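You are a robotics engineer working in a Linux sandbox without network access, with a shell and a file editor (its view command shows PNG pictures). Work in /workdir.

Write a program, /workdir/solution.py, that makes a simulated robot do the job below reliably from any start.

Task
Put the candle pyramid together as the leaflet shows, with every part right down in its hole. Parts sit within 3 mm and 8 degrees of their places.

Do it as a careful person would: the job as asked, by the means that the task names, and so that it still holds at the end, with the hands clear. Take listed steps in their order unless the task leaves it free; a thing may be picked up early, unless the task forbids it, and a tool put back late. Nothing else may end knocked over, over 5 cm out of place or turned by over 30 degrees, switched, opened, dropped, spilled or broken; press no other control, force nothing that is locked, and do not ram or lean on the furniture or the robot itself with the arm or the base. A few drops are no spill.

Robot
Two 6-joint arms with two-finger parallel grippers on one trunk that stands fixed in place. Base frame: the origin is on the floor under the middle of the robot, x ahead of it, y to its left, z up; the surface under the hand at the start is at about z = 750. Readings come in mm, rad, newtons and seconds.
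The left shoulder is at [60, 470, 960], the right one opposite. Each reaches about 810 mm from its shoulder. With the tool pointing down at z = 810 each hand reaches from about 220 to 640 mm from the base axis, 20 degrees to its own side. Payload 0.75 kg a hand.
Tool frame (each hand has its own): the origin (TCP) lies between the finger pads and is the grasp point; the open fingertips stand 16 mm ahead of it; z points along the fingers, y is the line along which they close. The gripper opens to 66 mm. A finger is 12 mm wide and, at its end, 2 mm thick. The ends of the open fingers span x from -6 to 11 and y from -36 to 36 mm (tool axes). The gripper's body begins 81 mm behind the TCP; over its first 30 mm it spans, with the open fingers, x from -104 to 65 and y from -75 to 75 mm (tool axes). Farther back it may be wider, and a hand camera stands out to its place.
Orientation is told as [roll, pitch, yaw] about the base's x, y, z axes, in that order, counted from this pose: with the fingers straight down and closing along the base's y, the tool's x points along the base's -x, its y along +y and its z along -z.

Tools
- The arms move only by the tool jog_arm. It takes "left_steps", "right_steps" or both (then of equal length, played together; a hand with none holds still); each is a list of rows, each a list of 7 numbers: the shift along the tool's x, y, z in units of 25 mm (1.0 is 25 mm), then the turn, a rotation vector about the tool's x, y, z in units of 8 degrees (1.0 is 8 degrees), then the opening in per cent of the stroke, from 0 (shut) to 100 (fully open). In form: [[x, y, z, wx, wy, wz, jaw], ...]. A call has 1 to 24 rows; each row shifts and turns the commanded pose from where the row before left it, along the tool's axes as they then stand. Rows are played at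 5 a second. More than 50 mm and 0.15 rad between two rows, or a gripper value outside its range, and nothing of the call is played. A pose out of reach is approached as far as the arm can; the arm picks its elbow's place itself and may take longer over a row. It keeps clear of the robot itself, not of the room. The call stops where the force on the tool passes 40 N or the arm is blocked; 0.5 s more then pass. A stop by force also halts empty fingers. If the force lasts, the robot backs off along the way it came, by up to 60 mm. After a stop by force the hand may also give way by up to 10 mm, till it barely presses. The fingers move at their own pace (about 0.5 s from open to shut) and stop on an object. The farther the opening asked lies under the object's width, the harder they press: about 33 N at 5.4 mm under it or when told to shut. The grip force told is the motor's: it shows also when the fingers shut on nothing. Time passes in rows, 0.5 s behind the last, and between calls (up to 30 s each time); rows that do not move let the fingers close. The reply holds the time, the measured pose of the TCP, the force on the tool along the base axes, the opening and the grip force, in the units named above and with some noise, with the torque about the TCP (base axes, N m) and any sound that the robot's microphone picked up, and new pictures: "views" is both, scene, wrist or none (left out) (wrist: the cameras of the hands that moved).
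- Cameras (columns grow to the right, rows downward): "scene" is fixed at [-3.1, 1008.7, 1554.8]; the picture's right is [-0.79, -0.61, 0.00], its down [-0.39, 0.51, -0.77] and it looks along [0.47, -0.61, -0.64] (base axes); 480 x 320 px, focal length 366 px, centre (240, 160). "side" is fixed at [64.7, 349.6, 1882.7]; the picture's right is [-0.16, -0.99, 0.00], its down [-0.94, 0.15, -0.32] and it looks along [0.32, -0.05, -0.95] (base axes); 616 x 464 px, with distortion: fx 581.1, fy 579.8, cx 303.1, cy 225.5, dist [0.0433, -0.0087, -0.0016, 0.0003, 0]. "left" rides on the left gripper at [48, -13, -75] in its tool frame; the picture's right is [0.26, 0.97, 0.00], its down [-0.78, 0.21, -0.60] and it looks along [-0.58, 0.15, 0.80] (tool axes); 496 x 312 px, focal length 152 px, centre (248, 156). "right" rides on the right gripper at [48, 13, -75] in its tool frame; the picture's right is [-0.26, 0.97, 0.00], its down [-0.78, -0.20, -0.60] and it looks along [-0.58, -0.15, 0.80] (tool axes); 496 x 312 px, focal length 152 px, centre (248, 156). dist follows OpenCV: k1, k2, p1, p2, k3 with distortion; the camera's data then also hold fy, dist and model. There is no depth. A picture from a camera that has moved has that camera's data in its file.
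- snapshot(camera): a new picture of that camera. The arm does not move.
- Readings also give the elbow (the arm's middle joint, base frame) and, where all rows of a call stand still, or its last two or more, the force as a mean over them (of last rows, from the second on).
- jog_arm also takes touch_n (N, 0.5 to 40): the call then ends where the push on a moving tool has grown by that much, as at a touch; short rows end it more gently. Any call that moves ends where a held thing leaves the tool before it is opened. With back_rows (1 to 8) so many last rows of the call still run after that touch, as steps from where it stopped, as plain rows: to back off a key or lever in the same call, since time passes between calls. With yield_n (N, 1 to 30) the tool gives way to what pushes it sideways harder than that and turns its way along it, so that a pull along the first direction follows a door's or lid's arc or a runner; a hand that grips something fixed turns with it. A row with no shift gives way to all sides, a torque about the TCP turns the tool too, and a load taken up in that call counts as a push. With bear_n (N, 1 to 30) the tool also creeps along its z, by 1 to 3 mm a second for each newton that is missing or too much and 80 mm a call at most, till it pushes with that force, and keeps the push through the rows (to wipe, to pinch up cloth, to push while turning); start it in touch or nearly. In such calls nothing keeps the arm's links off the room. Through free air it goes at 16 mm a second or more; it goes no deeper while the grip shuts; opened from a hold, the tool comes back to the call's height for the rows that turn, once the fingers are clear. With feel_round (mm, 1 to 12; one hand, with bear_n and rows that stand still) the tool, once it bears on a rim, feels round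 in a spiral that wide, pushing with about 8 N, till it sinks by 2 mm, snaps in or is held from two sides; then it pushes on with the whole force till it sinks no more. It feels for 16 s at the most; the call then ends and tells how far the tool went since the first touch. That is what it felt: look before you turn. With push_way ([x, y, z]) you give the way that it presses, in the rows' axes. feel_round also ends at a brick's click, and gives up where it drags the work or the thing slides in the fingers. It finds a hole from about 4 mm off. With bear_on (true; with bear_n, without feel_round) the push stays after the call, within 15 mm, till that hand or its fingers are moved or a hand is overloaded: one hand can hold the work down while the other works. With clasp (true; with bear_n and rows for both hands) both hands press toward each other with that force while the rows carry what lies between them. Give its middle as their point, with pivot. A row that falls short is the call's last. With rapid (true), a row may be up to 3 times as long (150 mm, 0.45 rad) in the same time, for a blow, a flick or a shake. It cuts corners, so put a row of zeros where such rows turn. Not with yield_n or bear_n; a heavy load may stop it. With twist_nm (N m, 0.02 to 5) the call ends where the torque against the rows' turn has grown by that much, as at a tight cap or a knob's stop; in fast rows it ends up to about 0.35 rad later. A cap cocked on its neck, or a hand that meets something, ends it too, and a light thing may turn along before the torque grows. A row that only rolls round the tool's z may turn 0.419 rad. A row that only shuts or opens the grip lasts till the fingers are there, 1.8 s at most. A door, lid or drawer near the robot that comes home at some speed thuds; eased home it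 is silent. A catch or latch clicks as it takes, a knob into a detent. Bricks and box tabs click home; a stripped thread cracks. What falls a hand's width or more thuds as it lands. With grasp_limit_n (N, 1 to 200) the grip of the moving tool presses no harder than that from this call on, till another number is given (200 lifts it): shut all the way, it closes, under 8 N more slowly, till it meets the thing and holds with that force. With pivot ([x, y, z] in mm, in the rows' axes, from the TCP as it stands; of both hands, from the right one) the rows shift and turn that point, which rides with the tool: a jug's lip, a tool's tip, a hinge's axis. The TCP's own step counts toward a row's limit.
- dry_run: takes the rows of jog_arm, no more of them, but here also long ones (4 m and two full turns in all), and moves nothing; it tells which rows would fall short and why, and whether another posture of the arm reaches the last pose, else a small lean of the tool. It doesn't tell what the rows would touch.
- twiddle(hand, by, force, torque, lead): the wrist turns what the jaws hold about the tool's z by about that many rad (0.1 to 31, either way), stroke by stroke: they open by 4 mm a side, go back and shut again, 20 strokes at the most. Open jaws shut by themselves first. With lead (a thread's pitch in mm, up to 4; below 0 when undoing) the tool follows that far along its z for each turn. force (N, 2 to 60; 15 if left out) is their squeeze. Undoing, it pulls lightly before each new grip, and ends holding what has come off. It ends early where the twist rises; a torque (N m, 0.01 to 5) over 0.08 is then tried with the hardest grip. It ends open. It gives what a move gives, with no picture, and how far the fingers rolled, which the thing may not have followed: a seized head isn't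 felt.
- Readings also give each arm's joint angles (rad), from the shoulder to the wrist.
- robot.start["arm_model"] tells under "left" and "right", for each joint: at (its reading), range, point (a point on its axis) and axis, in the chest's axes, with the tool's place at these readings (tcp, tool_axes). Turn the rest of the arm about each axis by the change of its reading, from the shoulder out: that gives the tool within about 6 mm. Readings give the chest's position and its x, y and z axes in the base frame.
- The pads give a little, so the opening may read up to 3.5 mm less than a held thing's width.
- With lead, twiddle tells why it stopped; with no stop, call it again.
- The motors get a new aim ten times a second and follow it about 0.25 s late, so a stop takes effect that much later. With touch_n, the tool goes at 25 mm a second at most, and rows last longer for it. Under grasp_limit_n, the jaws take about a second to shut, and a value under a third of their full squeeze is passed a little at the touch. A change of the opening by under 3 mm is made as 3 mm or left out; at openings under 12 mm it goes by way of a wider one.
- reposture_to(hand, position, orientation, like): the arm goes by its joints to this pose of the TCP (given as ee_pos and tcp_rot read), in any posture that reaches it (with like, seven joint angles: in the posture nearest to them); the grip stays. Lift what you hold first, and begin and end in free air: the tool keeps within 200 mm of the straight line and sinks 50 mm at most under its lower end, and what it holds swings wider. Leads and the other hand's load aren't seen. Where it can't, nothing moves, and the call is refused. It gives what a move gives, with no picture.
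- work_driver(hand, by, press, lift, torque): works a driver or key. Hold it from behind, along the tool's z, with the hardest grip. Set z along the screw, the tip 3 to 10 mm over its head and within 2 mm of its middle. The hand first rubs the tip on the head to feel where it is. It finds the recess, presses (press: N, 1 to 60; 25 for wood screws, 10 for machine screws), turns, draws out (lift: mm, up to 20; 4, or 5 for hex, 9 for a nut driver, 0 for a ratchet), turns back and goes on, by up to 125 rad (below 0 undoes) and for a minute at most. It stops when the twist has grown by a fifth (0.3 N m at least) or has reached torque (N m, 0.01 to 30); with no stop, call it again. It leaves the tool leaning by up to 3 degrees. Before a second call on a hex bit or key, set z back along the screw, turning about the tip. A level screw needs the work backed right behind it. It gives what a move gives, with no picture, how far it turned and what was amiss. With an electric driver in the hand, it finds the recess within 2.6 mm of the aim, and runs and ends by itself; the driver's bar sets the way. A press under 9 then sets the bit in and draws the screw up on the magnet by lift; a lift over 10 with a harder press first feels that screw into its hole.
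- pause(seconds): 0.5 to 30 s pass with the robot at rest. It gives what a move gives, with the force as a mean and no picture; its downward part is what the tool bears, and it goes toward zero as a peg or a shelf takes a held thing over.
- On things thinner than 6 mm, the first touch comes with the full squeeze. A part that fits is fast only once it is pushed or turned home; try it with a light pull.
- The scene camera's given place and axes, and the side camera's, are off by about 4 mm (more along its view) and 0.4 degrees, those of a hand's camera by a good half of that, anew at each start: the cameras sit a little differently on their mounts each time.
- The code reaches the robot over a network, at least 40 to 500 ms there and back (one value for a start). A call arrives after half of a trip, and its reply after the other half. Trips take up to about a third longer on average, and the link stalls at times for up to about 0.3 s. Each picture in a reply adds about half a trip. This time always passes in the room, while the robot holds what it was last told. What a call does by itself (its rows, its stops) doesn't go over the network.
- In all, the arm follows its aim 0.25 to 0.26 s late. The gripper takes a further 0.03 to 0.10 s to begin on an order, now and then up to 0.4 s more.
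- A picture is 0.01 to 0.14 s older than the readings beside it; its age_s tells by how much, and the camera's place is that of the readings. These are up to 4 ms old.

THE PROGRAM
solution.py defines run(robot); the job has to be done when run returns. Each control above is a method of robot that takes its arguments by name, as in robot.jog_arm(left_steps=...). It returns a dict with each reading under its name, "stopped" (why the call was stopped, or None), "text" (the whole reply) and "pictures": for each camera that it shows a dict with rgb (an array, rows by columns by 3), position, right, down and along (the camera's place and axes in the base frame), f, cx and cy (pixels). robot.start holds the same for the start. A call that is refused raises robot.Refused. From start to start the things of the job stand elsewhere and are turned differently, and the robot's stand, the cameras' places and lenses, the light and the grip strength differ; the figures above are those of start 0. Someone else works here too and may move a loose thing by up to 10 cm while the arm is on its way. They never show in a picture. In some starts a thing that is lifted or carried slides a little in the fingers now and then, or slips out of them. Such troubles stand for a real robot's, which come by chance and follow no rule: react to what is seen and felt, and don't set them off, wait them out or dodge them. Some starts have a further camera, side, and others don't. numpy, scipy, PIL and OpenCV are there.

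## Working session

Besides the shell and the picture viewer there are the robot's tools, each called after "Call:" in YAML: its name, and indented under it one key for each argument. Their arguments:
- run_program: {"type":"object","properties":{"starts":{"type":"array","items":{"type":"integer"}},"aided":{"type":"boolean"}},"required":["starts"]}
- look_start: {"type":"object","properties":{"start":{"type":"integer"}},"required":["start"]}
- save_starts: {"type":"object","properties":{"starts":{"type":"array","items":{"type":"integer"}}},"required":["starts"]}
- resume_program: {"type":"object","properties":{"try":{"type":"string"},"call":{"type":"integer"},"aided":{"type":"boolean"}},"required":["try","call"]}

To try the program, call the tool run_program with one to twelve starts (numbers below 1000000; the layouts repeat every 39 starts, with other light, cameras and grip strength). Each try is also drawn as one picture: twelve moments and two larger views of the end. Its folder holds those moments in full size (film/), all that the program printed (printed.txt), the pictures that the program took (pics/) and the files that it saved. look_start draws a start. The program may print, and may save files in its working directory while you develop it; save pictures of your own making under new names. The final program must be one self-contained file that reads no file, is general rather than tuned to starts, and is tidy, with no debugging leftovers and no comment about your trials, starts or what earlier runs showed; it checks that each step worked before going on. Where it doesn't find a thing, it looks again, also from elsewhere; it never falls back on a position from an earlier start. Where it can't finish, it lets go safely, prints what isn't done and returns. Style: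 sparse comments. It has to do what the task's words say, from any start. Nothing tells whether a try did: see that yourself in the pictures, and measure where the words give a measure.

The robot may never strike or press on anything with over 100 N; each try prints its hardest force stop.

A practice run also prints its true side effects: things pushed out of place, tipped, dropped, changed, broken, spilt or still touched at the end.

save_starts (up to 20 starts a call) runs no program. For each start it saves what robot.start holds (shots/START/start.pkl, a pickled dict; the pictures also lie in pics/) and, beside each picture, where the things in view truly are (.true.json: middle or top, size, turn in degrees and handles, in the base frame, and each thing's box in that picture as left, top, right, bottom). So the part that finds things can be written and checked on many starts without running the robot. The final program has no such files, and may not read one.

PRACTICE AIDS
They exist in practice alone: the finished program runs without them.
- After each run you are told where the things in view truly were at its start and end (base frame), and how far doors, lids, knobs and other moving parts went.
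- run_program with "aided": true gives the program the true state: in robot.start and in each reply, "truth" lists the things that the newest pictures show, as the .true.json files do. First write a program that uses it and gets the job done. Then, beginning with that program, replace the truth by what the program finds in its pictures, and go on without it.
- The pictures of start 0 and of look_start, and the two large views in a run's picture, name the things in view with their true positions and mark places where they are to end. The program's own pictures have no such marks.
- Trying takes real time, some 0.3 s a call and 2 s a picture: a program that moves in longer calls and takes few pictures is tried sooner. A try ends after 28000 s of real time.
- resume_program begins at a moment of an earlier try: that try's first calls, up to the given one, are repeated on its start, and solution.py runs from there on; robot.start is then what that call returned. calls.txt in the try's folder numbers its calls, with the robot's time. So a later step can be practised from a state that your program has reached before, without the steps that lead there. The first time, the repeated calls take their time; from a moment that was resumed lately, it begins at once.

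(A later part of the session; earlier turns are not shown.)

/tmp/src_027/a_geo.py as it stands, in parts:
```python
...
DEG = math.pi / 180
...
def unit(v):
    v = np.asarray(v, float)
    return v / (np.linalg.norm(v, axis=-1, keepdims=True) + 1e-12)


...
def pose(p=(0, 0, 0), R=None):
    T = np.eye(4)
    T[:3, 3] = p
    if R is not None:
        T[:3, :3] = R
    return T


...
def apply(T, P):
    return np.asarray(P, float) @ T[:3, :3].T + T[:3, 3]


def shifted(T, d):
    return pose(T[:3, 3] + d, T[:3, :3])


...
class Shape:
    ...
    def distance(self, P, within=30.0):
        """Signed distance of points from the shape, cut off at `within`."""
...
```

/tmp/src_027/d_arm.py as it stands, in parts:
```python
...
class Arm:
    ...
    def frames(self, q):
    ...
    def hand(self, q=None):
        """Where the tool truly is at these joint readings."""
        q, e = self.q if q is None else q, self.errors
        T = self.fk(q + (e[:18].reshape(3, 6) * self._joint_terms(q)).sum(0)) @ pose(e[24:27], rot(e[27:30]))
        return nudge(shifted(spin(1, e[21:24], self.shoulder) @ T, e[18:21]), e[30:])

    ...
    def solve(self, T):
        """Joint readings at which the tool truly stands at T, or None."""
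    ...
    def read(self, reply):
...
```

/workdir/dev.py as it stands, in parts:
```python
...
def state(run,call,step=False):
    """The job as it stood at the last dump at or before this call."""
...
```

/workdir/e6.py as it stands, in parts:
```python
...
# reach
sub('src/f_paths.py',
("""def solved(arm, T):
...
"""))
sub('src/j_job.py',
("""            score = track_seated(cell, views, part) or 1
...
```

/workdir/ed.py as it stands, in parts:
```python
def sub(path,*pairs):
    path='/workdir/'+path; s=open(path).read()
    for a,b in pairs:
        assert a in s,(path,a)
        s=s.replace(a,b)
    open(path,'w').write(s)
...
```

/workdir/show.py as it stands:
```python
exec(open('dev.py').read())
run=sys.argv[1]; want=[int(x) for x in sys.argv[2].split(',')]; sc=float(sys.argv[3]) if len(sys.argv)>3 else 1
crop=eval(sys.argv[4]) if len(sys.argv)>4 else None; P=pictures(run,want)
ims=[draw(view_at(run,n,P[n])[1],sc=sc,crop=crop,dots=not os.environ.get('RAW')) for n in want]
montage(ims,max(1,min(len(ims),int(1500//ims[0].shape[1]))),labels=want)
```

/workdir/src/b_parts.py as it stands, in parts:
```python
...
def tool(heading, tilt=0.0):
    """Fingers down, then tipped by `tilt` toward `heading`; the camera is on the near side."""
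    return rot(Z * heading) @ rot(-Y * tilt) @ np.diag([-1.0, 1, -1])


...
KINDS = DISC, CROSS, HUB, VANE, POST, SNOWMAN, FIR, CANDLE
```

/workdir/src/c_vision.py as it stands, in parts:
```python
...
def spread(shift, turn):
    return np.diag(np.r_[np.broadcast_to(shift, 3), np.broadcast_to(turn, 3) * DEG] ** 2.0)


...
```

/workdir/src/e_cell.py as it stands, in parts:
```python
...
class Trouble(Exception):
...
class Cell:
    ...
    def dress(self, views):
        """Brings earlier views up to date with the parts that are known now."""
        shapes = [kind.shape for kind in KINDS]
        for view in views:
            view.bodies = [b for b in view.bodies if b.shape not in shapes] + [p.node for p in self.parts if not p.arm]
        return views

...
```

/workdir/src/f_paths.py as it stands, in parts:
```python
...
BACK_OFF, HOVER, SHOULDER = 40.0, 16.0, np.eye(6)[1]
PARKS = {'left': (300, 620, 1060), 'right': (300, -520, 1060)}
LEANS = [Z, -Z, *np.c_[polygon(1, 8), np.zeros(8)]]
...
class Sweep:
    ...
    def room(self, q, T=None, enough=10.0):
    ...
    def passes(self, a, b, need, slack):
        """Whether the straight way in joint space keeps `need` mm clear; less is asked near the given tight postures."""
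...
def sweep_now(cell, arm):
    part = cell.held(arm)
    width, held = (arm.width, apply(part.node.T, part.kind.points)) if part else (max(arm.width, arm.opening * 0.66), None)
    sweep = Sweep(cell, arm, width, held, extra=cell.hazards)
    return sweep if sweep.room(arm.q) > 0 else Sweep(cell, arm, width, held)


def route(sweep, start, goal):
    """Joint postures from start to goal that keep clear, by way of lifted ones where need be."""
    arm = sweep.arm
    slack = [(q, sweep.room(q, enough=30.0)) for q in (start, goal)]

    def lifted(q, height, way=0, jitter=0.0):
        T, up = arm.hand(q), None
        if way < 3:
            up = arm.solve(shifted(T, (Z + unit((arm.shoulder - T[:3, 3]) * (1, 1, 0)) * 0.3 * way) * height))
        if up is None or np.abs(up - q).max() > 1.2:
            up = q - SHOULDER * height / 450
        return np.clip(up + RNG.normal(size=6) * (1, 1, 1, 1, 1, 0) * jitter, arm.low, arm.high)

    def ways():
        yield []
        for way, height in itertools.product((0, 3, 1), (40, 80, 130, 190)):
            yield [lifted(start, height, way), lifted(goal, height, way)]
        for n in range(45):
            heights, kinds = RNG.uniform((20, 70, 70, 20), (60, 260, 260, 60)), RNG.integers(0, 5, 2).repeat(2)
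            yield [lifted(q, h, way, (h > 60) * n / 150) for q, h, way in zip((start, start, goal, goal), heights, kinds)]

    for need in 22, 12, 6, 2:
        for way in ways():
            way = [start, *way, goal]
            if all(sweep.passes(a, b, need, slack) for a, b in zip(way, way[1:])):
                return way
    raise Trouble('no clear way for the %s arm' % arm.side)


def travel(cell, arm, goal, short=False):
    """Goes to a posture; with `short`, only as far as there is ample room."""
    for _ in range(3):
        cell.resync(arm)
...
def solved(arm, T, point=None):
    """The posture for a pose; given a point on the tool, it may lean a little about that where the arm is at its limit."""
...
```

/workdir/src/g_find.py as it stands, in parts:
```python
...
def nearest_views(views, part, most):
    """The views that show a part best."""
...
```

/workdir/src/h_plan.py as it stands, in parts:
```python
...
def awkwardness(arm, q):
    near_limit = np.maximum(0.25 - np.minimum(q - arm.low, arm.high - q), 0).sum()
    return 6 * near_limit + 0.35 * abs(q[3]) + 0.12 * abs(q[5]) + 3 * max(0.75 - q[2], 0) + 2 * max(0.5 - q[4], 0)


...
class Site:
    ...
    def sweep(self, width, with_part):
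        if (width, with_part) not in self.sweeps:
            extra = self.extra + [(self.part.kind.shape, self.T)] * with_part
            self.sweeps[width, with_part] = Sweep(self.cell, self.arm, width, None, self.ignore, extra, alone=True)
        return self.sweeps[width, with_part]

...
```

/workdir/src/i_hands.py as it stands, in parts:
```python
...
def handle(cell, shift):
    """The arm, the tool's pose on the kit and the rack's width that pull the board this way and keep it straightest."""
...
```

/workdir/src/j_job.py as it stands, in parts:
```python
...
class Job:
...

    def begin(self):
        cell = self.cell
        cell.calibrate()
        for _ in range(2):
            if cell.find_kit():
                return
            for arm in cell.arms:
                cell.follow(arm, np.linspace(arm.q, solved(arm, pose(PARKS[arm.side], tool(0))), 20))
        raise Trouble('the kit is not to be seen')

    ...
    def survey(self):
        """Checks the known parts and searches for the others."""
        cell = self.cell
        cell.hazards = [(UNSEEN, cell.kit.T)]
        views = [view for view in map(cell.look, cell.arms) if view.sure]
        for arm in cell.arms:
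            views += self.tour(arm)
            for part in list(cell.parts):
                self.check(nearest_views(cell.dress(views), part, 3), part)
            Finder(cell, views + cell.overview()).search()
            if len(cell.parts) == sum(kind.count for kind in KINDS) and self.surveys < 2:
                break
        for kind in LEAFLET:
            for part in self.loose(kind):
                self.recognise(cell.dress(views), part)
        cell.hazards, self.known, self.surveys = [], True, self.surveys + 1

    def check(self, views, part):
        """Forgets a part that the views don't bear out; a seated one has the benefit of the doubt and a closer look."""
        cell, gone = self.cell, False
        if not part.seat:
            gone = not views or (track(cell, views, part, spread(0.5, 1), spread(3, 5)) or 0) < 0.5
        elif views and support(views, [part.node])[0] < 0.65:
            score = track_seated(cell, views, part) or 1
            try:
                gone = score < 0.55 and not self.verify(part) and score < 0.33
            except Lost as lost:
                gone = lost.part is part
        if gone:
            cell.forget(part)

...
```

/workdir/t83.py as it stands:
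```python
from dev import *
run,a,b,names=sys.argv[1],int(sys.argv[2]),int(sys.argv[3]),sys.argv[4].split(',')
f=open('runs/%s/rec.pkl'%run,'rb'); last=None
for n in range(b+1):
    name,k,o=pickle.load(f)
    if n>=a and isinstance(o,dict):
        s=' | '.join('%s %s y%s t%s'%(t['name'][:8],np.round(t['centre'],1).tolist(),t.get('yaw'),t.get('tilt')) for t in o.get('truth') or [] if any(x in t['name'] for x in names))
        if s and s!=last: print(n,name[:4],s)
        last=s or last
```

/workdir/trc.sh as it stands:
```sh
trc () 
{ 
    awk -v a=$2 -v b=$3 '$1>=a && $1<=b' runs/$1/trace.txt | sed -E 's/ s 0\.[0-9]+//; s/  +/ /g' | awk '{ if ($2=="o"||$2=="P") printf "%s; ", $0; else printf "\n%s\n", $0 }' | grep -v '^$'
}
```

```bash
cd /workdir && cat > t98.py <<'EOF'
exec(open('dev.py').read())
def worst(sweep,q):
    T=sweep.arm.hand(q); P=apply(T,sweep.points); elbow,wrist=sweep.arm.frames(q)[1][2:4]
    P,m=np.vstack([P,np.linspace(elbow,wrist,8)]),np.r_[sweep.margins,np.full(8,50)]
    names={id(s):n for n,s in globals().items() if isinstance(s,Shape)}; names.update({id(k.shape):k.name for k in KINDS})
    r=sorted(((round(float((s.distance(apply(b,P),200)-m).min()),1),names.get(id(s),'finger'),int((s.distance(apply(b,P),200)-m).argmin())-len(P),mid.round().tolist()) for s,b,mid in sweep.bodies))
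    return r[:3]
for run,n in (('034_start119',981),('034_start128',1245),('034_start128',1252)):
    j=state(run,n); c=j.cell
    for arm in c.arms:
        print(run,arm.side,arm.hand()[:3,3],arm.q,arm.width,arm.opening,worst(sweep_now(c,arm),arm.q), c.hazards)
    arm=c.left; sw=sweep_now(c,arm); goal=solved(arm, pose(PARKS['left'], tool(0)))
    t=time.time()
    try: print(len(route(sw,arm.q,goal)))
    except Trouble as e: print(e)
    print(time.time()-t)
EOF
python t98.py; . ./trc.sh; trc 034_start119 955 990 | cut -c1-200; trc 034_start128 1240 1260 | cut -c1-200; grep -n "^def drag" -A48 src/i_hands.py
```

```text
034_start119 left [377.52 525.   818.26] [0.14 0.24 2.15 0.06 0.79 0.07] 52.1 79.0909090909091 [(-1.0, 'vane', -484, [473.0, 426.0, 949.0]), (17.5, 'KIT', -1105, [433.0, 336.0, 761.0]), (24.0, 'vane', -269, [424.0, 377.0, 950.0])] []
034_start119 right [ 298.39 -521.1  1059.43] [-0.22 -0.35  1.93 -0.01  1.58 -0.25] 65.8 100.0 [(148.8, 'STAND', -9, [-39.0, 0.0, 767.0]), (150.0, 'BASE', -8, [492.0, 358.0, 772.0]), (150.0, 'KIT', -8, [433.0, 336.0, 761.0])] []
no clear way for the left arm
2.051074504852295
034_start128 left [ 455.11  236.5  1008.91] [-0.42  0.28  1.38 -0.26  1.41  1.29] 16.8 26.06060606060606 [(21.5, 'hub shaft', -1077, [457.0, 256.0, 888.0]), (28.5, 'vane', -1077, [395.0, 223.0, 950.0]), (28.5, 'vane', -1077, [520.0, 289.0, 950.0])] []
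034_start128 right [ 299.7  -520.47 1060.74] [-0.24 -0.37  1.94  0.07  1.57 -0.23] 23.8 36.666666666666664 [(150.0, 'BASE', -8, [458.0, 256.0, 772.0]), (150.0, 'KIT', -8, [400.0, 231.0, 761.0]), (150.0, 'LINK', -8, [118.0, 444.0, 1085.0])] []
4
0.0680234432220459
034_start128 left [389.3  393.62 980.32] [-0.13 -0.29  2.21 -0.2   0.79 -0.05] 51.8 79.0909090909091 [(40.5, 'vane', -790, [398.0, 294.0, 949.0]), (43.5, 'vane', -832, [460.0, 326.0, 949.0]), (62.5, 'cross frame', -804, [457.0, 256.0, 897.0])] []
034_start128 right [ 299.7  -520.57 1060.88] [-0.24 -0.37  1.94  0.07  1.57 -0.23] 23.8 36.666666666666664 [(150.0, 'BASE', -8, [458.0, 256.0, 772.0]), (150.0, 'KIT', -8, [400.0, 231.0, 761.0]), (150.0, 'LINK', -8, [47.0, 472.0, 1099.0])] []
2
0.03548932075500488
957 seated vane [-0.1,-0.3,0.9] t 3.3
957 == drag [36,-28.8,0] from [468.7,384.1]
980 == dragged [493.8,358.1] 1.02
981 ! TROUBLE no clear way for the left arm in audit>park>travel>route
1241 sunk [-0.2,0.4,0.6]
1244 seated vane [-0.1,-0.8,0.9] t 3.3
1244 == drag [47.7,22.9,0] from [459.3,255.7]
1245 ! TROUBLE no clear way for the left arm in drag>reach>travel>route
1247 == drag [47.7,22.9,0] from [459.3,255.7]
1252 ! TROUBLE no clear way for the left arm in drag>reach>travel>route
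1254 == drag [47.7,22.9,0] from [459.3,255.7]
502:def drag(cell, shift):
503-    """Pulls the kit's board across the table by one of its racks."""
504-    arm, grasp, width = handle(cell, shift)
505-    park(cell, cell.other(arm))
506-    arm.opening = (width + 22) / 0.66
507-    reach(cell, arm, lambda: cell.kit.T @ grasp @ pose(-BACK_OFF * Z), lambda view: None)
508-    for back in (15, 0):
509-        cell.look(arm)
510-        slide(cell, arm, cell.kit.T @ grasp @ pose(-back * Z), 6.0, 1.2)
511-    cell.grip(arm, 0)
512-    start, lead = arm.hand(), 8 * unit(shift)
513-    try:
514-        for _ in range(4 if abs(arm.width - width) < 5 else 0):
515-            goals = [shifted(start, shift + lead * share) for share in (1, 0.5, 0)]
516-            slide(cell, arm, first_reached(arm, goals), 3.0)
517-            left = (shift - gap(arm.hand(), start)[:3]) * (1, 1, 0)
518-            lead = lead + left
519-            if norm(left) < 5 or norm(lead) > 45:
520-                break
521-    finally:
522-        cell.kit.T = shifted(cell.kit.T, gap(arm.hand(), start)[:3] * (1, 1, 0))
523-        cell.resync(arm)
524-        cell.grip(arm, width + 22)
525-    back_off(cell, arm, -arm.hand()[:3, 2])
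526-    cell.follow_kit(cell.overview())
527-    for each in cell.arms:
528-        each.lose_bearings()
529-    cell.look(arm)
```

```bash
cd /workdir && sed -n 1,529p src/i_hands.py | awk '/^def handle/,/^def drag/' | head -40; cat src/d_arm.py | grep -n "def solve" -A22
```

```text
def handle(cell, shift):
    """The arm, the tool's pose on the kit and the rack's width that pull the board this way and keep it straightest."""
    found, askew = [], gap(cell.kit.T, cell.room.T)[5]
    for arm, (at, width, headings) in itertools.product(cell.arms, HANDLES):
        sweep, lever = Sweep(cell, arm, width + 22, alone=True), cell.kit.T[:3, :3] @ (at - MAT_MIDDLE)
        turn = 0.8 * cross(lever, shift)[2] / (MAT_GYRATION ** 2 + lever @ lever)
        for heading, tilt in itertools.product(headings, range(-20, 61, 10)):
            grasp = Grasp(at, heading * DEG, tilt, width, 0).T
            T = cell.kit.T @ grasp
            path = [arm.solve(shifted(T, d - T[:3, 2] * back)) for d in (0, 1.2 * shift) for back in (0, BACK_OFF)]
            if all(q is not None for q in path) and min(sweep.room(q) for q in path[:2]) > 2.5:
                cost = max(awkwardness(arm, q) for q in path) + abs(askew + turn) / (1.5 * DEG) + abs(tilt) / 60
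                found.append((cost, len(found), arm, grasp, width))
    if not found:
        raise Trouble('the board has no free handle')
    return min(found)[2:]


def drag(cell, shift):
127:    def solve(self, T):
128-        """Joint readings at which the tool truly stands at T, or None."""
129-        aim = T
130-        for _ in range(4):
131-            q = self.ik(aim)
132-            if q is None:
133-                return None
134-            miss = gap(T, self.hand(q))
135-            if norm(miss[:3]) < 0.03:
136-                break
137-            aim = nudge(aim, miss)
138-        return q if self.allows(q) else None
139-
140-    def read(self, reply):
141-        q = np.delete(reply[self.side + '_joint angles'], 2) * self.signs
142-        roll, pitch, yaw = reply[self.side + '_tcp_rot']
143-        T = pose(reply[self.side + '_ee_pos'], rot(Z * yaw) @ rot(Y * pitch) @ rot(X * roll) @ np.diag([-1.0, 1, -1]))
144-        weights = np.array([8, 8, 8, 1500, 1500, 1500.0])
145-        J = self.jacobian(q) * weights[:, None]
146-        q = q + np.linalg.solve(J.T @ J + 2500 ** 2 * np.eye(6), J.T @ (weights * gap(T, self.fk(q))))
147-        if self.q is not None:
148-            keep = np.where(np.arange(len(ERRORS)) < 30, 1, math.exp(-norm(q - self.q) / 0.8))
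149-            self.errors = self.errors * keep
```

```bash
cd /workdir && cp -r src /tmp/src_034 && cat > /tmp/e1.py <<'EOF'
import sys; sys.path.insert(0,'/workdir')
from ed import *
sub('src/f_paths.py',
('''def route(sweep, start, goal):
    """Joint postures from start to goal that keep clear, by way of lifted ones where need be."""
    arm = sweep.arm
    slack = [(q, sweep.room(q, enough=30.0)) for q in (start, goal)]
''','''def way_out(sweep, q):
    """Postures that lead out of a tight place, each with more room than the one before."""
    arm, way = sweep.arm, [q]
    while len(way) < 14:
        T = arm.hand(way[-1])
        steps = [arm.solve(shifted(T, 10 * unit(d))) for d in (*LEANS, *(d + Z for d in LEANS[2:]), -T[:3, 2])]
        rooms = [-99 if q is None or np.abs(q - way[-1]).max() > 0.3 else sweep.room(q, enough=45.0) for q in steps]
        if max(rooms) < sweep.room(way[-1], enough=45.0) + 0.5:
            break
        way.append(steps[np.argmax(rooms)])
    return way


def route(sweep, start, goal, nested=False):
    """Joint postures from start to goal that keep clear, by way of lifted ones where need be."""
    arm = sweep.arm
    slack = [(q, sweep.room(q, enough=30.0)) for q in (start, goal)]
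'''),
('''    for need in 22, 12, 6, 2:
        for way in ways():
            way = [start, *way, goal]
            if all(sweep.passes(a, b, need, slack) for a, b in zip(way, way[1:])):
                return way
    raise Trouble('no clear way for the %s arm' % arm.side)
''','''    for need in 22, 12, 6, 2:
        for way in ways():
            way = [start, *way, goal]
            if all(sweep.passes(a, b, need, slack) for a, b in zip(way, way[1:])):
                return way
        if need == 12 and not nested:
            out, back = way_out(sweep, start), way_out(sweep, goal)[::-1]
            with contextlib.suppress(Trouble):
                return out[:-1] + route(sweep, out[-1], back[0], True) + back[1:]
    raise Trouble('no clear way for the %s arm' % arm.side)
'''))
sub('src/i_hands.py',
('''                cost = max(awkwardness(arm, q) for q in path) + abs(askew + turn) / (1.5 * DEG) + abs(tilt) / 60
''','''                cost = max(awkwardness(arm, q) for q in path) + abs(askew + turn) / (1.5 * DEG) + abs(tilt) / 60
                cost += max(0, 22 - sweep.room(path[1], enough=22.0)) / 8
'''))
sub('src/j_job.py',
('''            for part in list(cell.parts):
                self.check(nearest_views(cell.dress(views), part, 3), part)
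''','''            least = 0.5 if self.all_known() else 0.65
            for part in list(cell.parts):
                self.check(nearest_views(cell.dress(views), part, 3), part, least)
'''),
('''            if len(cell.parts) == sum(kind.count for kind in KINDS) and self.surveys < 2:
''','''            if self.all_known() and self.surveys < 2:
'''),
('''    def begin(self):
''','''    def all_known(self):
        return len(self.cell.parts) == sum(kind.count for kind in KINDS)

    def begin(self):
'''),
('def check(self, views, part):','def check(self, views, part, least):'),
('spread(3, 5)) or 0) < 0.5','spread(3, 5)) or 0) < least'))
EOF
python /tmp/e1.py; grep -n "check" dev_trace.py; cat > t99.py <<'EOF'
exec(open('dev.py').read())
for run,n,shift in (('034_start119',981,None),('034_start128',1245,(47.7,22.9,0)),('034_start128',1252,(47.7,22.9,0)),('034_start119',957,(36,-28.8,0))):
    j=state(run,n); c=j.cell; arm=c.left
    goal=solved(arm, pose(PARKS['left'], tool(0)))
    if shift:
        arm,grasp,width=handle(c,np.array(shift)); arm.opening=(width+22)/0.66
        goal=solved(arm,c.kit.T @ grasp @ pose(-BACK_OFF * Z)); print(arm.side,grasp[:3,3],grasp[:3,2])
    sw=sweep_now(c,arm); t=time.time()
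    try: print([round(sw.room(q,enough=45.)) for q in route(sw,arm.q,goal)])
    except Trouble as e: print(e)
    print(time.time()-t)
EOF
python t99.py
```

```text
52:_wrap(Cell, 'check_kit', lambda r, c: r or _say('! kit moved', c.kit.T[:2, 3]))
[-1, 6, 12, 15, 19, 25, 32, 39, 45, 45]
1.6112914085388184
left [-162.5  170.    23. ] [ 0.  0. -1.]
[29, 45, 45, 45, 34, 11]
2.476400375366211
left [-162.5  170.    23. ] [ 0.  0. -1.]
[41, 45, 45, 34, 34, 11]
2.9535305500030518
left [-162.5  170.    23. ] [ 0.  0. -1.]
[22, 45, 45, 15]
4.243656873703003
```

```bash
cd /workdir && . ./trc.sh; trc 034_start125 1007 1200 | cut -c1-900; sed -n '/^class Insertion/,/^def seated/p' src/i_hands.py
```

```text
1007 == dragged [467.2,226.6] -4.77
1007 == take vane r [69,-316,16] tilt 3 g [4,12] 10 tool 13 c 0.6 t 1406 wall 1935 137 base [-0.4,0.3]
1025 taken w 2.9 [0.7,-0.1,-0.8,0.5,0.4,0]
1025 -- leave relay [-185,-315,16] tool 10 c 0.4
1031 o [-0.1,-2.3,29.8] t 1.1; 1035 o [0.4,0.3,17.7] t 1; 1037 P [0.3,-1,8.8] t 0.2; 
1039 STUCK [-0.1,1.6,4.4]
1040 P [-0.1,1.7,4.5] t 0.3 off [0.2,-0.6]; 
1043 doubt vane [0.3,-2.2,1.7] t 5.2
1047 ! NOT SEATED vane [-0.2,-2.4,7.5] t 10.3
1047 ! TROUBLE the vane is not right down in step>advance>carry_out
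1049 == take vane l [-185,-317,24] tilt 10 g [4,12] 20 tool 10 c 0.1 t 1467 wall 2017 142 base [-0.4,0.3]
1059 ! replan
1059 == take vane l [-185,-322,16] tilt 9 g [4,12] 10 tool 1 c 1.6 t 1492 wall 2035 144 base [-0.4,0.3]
1077 taken w 2.9 [3.4,-0.2,-2.6,1.4,0,0]
1077 -- leave final [-20,-8,183] tool 10 c 1.2
1084 o [-0.7,0.9,31] t 0.3; 1087 o [-0.4,0,19.2] t 0.8; 1089 P [-0.7,0.6,11.3] t 0.4; 
1090 STUCK [0.7,0,9.7]
1091 P [0.2,-0.2,9.5] t 0.5 off [-0.4,0.3]; 1097 o [1.2,-0.2,15.9] t 2.4 off [0.5,-0.2]; 1101 o [0.1,-0.6,18.3] t 0.6 off [0.5,-0.2]; 1103 P [0.1,-0.3,13.6] t 0.2 off [0.5,-0.2]; 1105 P [0.1,-0.3,13.5] t 0.2 off [0.5,-0.2]; 1115 o [-0.1,0.4,18.3] t 0.9 off [0.1,0]; 1117 P [0.6,0.3,14.6] t 0.8 off [0.1,0]; 1124 o [0.2,-0.2,18.7] t 1.1 off [-0.4,-0.3]; 1126 P [0.9,-0.3,14.4] t 0.7 off [-0.4,-0.3]; 1132 o [0.3,0.1,18.2] t 0.7 off [-0.9,-0.2]; 1134 P [1,-0.1,14.3] t 0.5 off [-0.9,-0.2]; 1138 o [0.2,-0.4,18.3] t 1 off [-1.3,-0.1]; 1140 P [0.9,-0.3,14.2] t 0.7 off [-1.3,-0.1]; 1151 o [-0.2,0.5,18.8] t 0.6 off [-0.8,0.8]; 1160 o [-0.5,0.8,17.3] t 0.6 off [-0.8,0.8]; 1164 o [0.4,-0.3,18.8] t 0.8 off [-0.8,0.8]; 1166 P [0.7,-0.5,14.2] t 0.4 off [-0.8,0.8]; 1169 o [-0.3,-0.7,17.2] t 0.4 off [-0.6,1.3]; 1172 o [0.4,-0.1,17.2] t 0.7 off [-0.6,1.3]; 1174 P [1.7,-0.3,14.3] t 0.6 off [-0.6,1.3]; 1181 o
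class Insertion:
    """Lowers a held part into a seat, aiming by the hand's camera and trying around the aim where a rim stops it."""

    def __init__(self, cell, part, seat, stance):
        self.cell, self.part, self.seat, self.stance, self.arm = cell, part, seat, stance, stance.arm
        self.offset = np.zeros(3)

    def goal(self, height):
        T = shifted(matched(self.part.kind, self.seat.world(), self.stance.T), Z * height + self.offset)
        return T @ grasp_now(self.part, self.stance.grasp).T

    def entrance(self):
        """The pose from which the part is lowered; a little lower than planned where the arm is at its limit."""
        return first_reached(self.arm, [self.goal(self.stance.rise + self.seat.drop - less) for less in (0, 3, 6, 9)])

    def miss(self, T=None):
        """Where the part's tip is from the aim at the bottom of the seat."""
        return (self.part.world() if T is None else T)[:3, 3] - self.seat.world()[:3, 3] - self.offset

    def observe(self, pressed=False):
        self.view = self.cell.look(self.arm, pressed)
        track_carrier(self.cell, [self.view], self.seat)
        track_held(self.cell, self.view, self.part)
        return self.miss(self.part.node.world())

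    def strayed(self, shift, turn):
        """Whether the hand's pose at the seat has come to differ this much from the planned one."""
        change = gap(shifted(self.goal(self.seat.drop), -self.offset), self.stance.T @ self.stance.grasp.T)
        return norm(change[:3]) > shift or norm(change[3:]) > turn * DEG

    def review(self, view=None):
        """Chooses the stance anew if the part has shifted in the hand or the seat has turned."""
        if view:
            track_carrier(self.cell, [view], self.seat)
            track_held(self.cell, view, self.part)
        if self.strayed(2.5, 4):
            stance = site_at(self.cell, self.arm, self.part, self.seat).stance(grasp_now(self.part, self.stance.grasp))
            if stance is None:
                raise Trouble('the %s hangs badly in the hand' % self.part.kind.name)
            self.stance = stance

    def approach(self):
        self.review()
        reach(self.cell, self.arm, self.entrance, self.review)
        self.observe()

    def move(self, height, step=6.0):
        slide(self.cell, self.arm, self.goal(height), step)

    def aim(self, gate, hover):
        """Holds the tip where turning the shoulder alone takes it through the rim; gives that turn for each mm."""
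        for k in range(4):
            if gate == self.seat.gates[0] and self.strayed(7, 10):
                withdraw(self.cell, self.arm)
                self.approach()
            q, tip = solved(self.arm, self.goal(gate - 0.5)), self.part.node.T[:3, 3]
            arc = self.arm.jacobian(q, tip)[:3, 1]
            slide(self.cell, self.arm, self.arm.hand(q + SHOULDER * hover / arc[2]), 4.0, 0.45, tip, unit(arc))
            miss = self.observe()
            aside = norm((miss + arc * (gate - 0.5 - miss[2]) / arc[2])[:2])
            if aside < 0.6 and abs(miss[2] - gate - hover) < 2.5:
                break
            if k and aside > 1.8 and gate == self.seat.gates[0]:
                hover = min(hover + 4, 12)
        return SHOULDER / -arc[2]

    def peck(self, gate, down):
        """Dips the tip toward a rim; tells where it got to from the aim."""
        start, length = self.arm.q, self.miss()[2] - gate + 5
        self.cell.follow(self.arm, [start + down * length * share for share in (0.3, 0.65, 1)])
        miss = self.observe(True)
        if gate - 2.5 < miss[2] < gate - 1.3:
            self.cell.follow(self.arm, [start + down * (length + more) for more in (1.5, 3)])
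            miss = self.observe(True)
        return miss

    def enter(self, gate, floor):
        """Takes the tip through a rim and on to the height `floor`, or as near to that as it goes freely."""
        search = Search(0.55 if self.part.kind is VANE else 0.85, unit(self.seat.world()[:3, 3] - self.view.eye()))
        hover = 5.0
        for _ in range(24 if self.part.kind is VANE else 14):
            self.offset = np.r_[search.best() - search.veer, 0]
            down, start = self.aim(gate, hover), self.arm.q
            *landing, height = self.peck(gate, down) + self.offset
            if height < gate - 2.5:
                self.offset = np.r_[landing, 0] * 0.6 * (norm(self.part.node.T[:3, 3] - PAD) < 80)
                if self.sink(floor):
                    return
                height = self.observe(True)[2]
                if height < max(gate - 6, floor + 2.5):
                    return
            search.missed(np.array(landing))
            hover = 3.5 + np.clip(height - gate - 1, 0, 4)
            if abs(height - gate) > 0.8:
                rest_on_rim(self.view, self.part, height - gate)
            self.cell.follow(self.arm, [start - down])
        raise Trouble('the %s does not go in' % self.part.kind.name)

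    def sink(self, height):
        """Goes down in short steps for as long as the part follows. Tells whether it got there."""
        while self.miss()[2] > height + 1:
            before = self.miss()[2]
            self.move(max(before - 5, height), 3.0)
            if self.miss()[2] > max(before - 0.4 * min(5, before - height), height + 1):
                return False
        return True

    def square(self):
        """Stands the part upright in its hole, so that it doesn't rock when it is let go."""
        for _ in range(3):
            self.offset = np.r_[self.observe(True)[:2] + self.offset[:2], 0] * 0.6
            if angle(self.part.node.world()[:3, 2], self.seat.world()[:3, 2]) < 0.35 * DEG:
                return
            error = gap(self.arm.hand(), self.arm.node.T) * (0.7, 0.7, 0, 0, 0, 0)
            slide(self.cell, self.arm, nudge(self.goal(self.miss()[2]), error), 3.0, 0.4)

    def run(self):
        cell, arm, gates, drop = self.cell, self.arm, self.seat.gates, self.seat.drop
        self.approach()
        for gate, floor in zip(gates, [g + HOVER for g in gates[1:]] + [drop + 0.5 - min(self.part.tries, 2)]):
            if self.miss()[2] > gate + HOVER + 8:
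                self.move(gate + HOVER - 4, 5.0)
                self.observe()
            self.enter(gate, floor)
        if not gates:
            self.sink(0.0)
        if self.part.kind is POST and self.seat.final:
            self.square()
        T = shifted(self.part.world(), -Z * self.miss()[2])
        cell.grip(arm, self.stance.opening)
        self.part.rest(T, spread(0.5, 1), self.seat.on)
        back_off(cell, arm, self.stance.way)


def seated(cell, views, part, seat, strict=False):
```

```bash
cd /workdir && python show.py 034_start125 "1049,1077,1089,1105" 2.5 "(130,20,370,200)"; python t83.py 034_start125 1040 1110 vane 2>&1 | awk 'NR%3==0' | cut -c1-260 | head -12
```

```text
1092 jog_ wooden v [411.0, 277.0, 946.0] y141.0 t4 | wooden v [533.0, 257.0, 946.0] y21.0 t4 | wooden v [455.0, 161.0, 946.0] y-99.0 t4
1106 jog_ wooden v [411.0, 277.0, 946.0] y141.0 t4 | wooden v [533.0, 257.0, 946.0] y21.0 t4 | wooden v [455.0, 161.0, 946.0] y-99.0 t4
```

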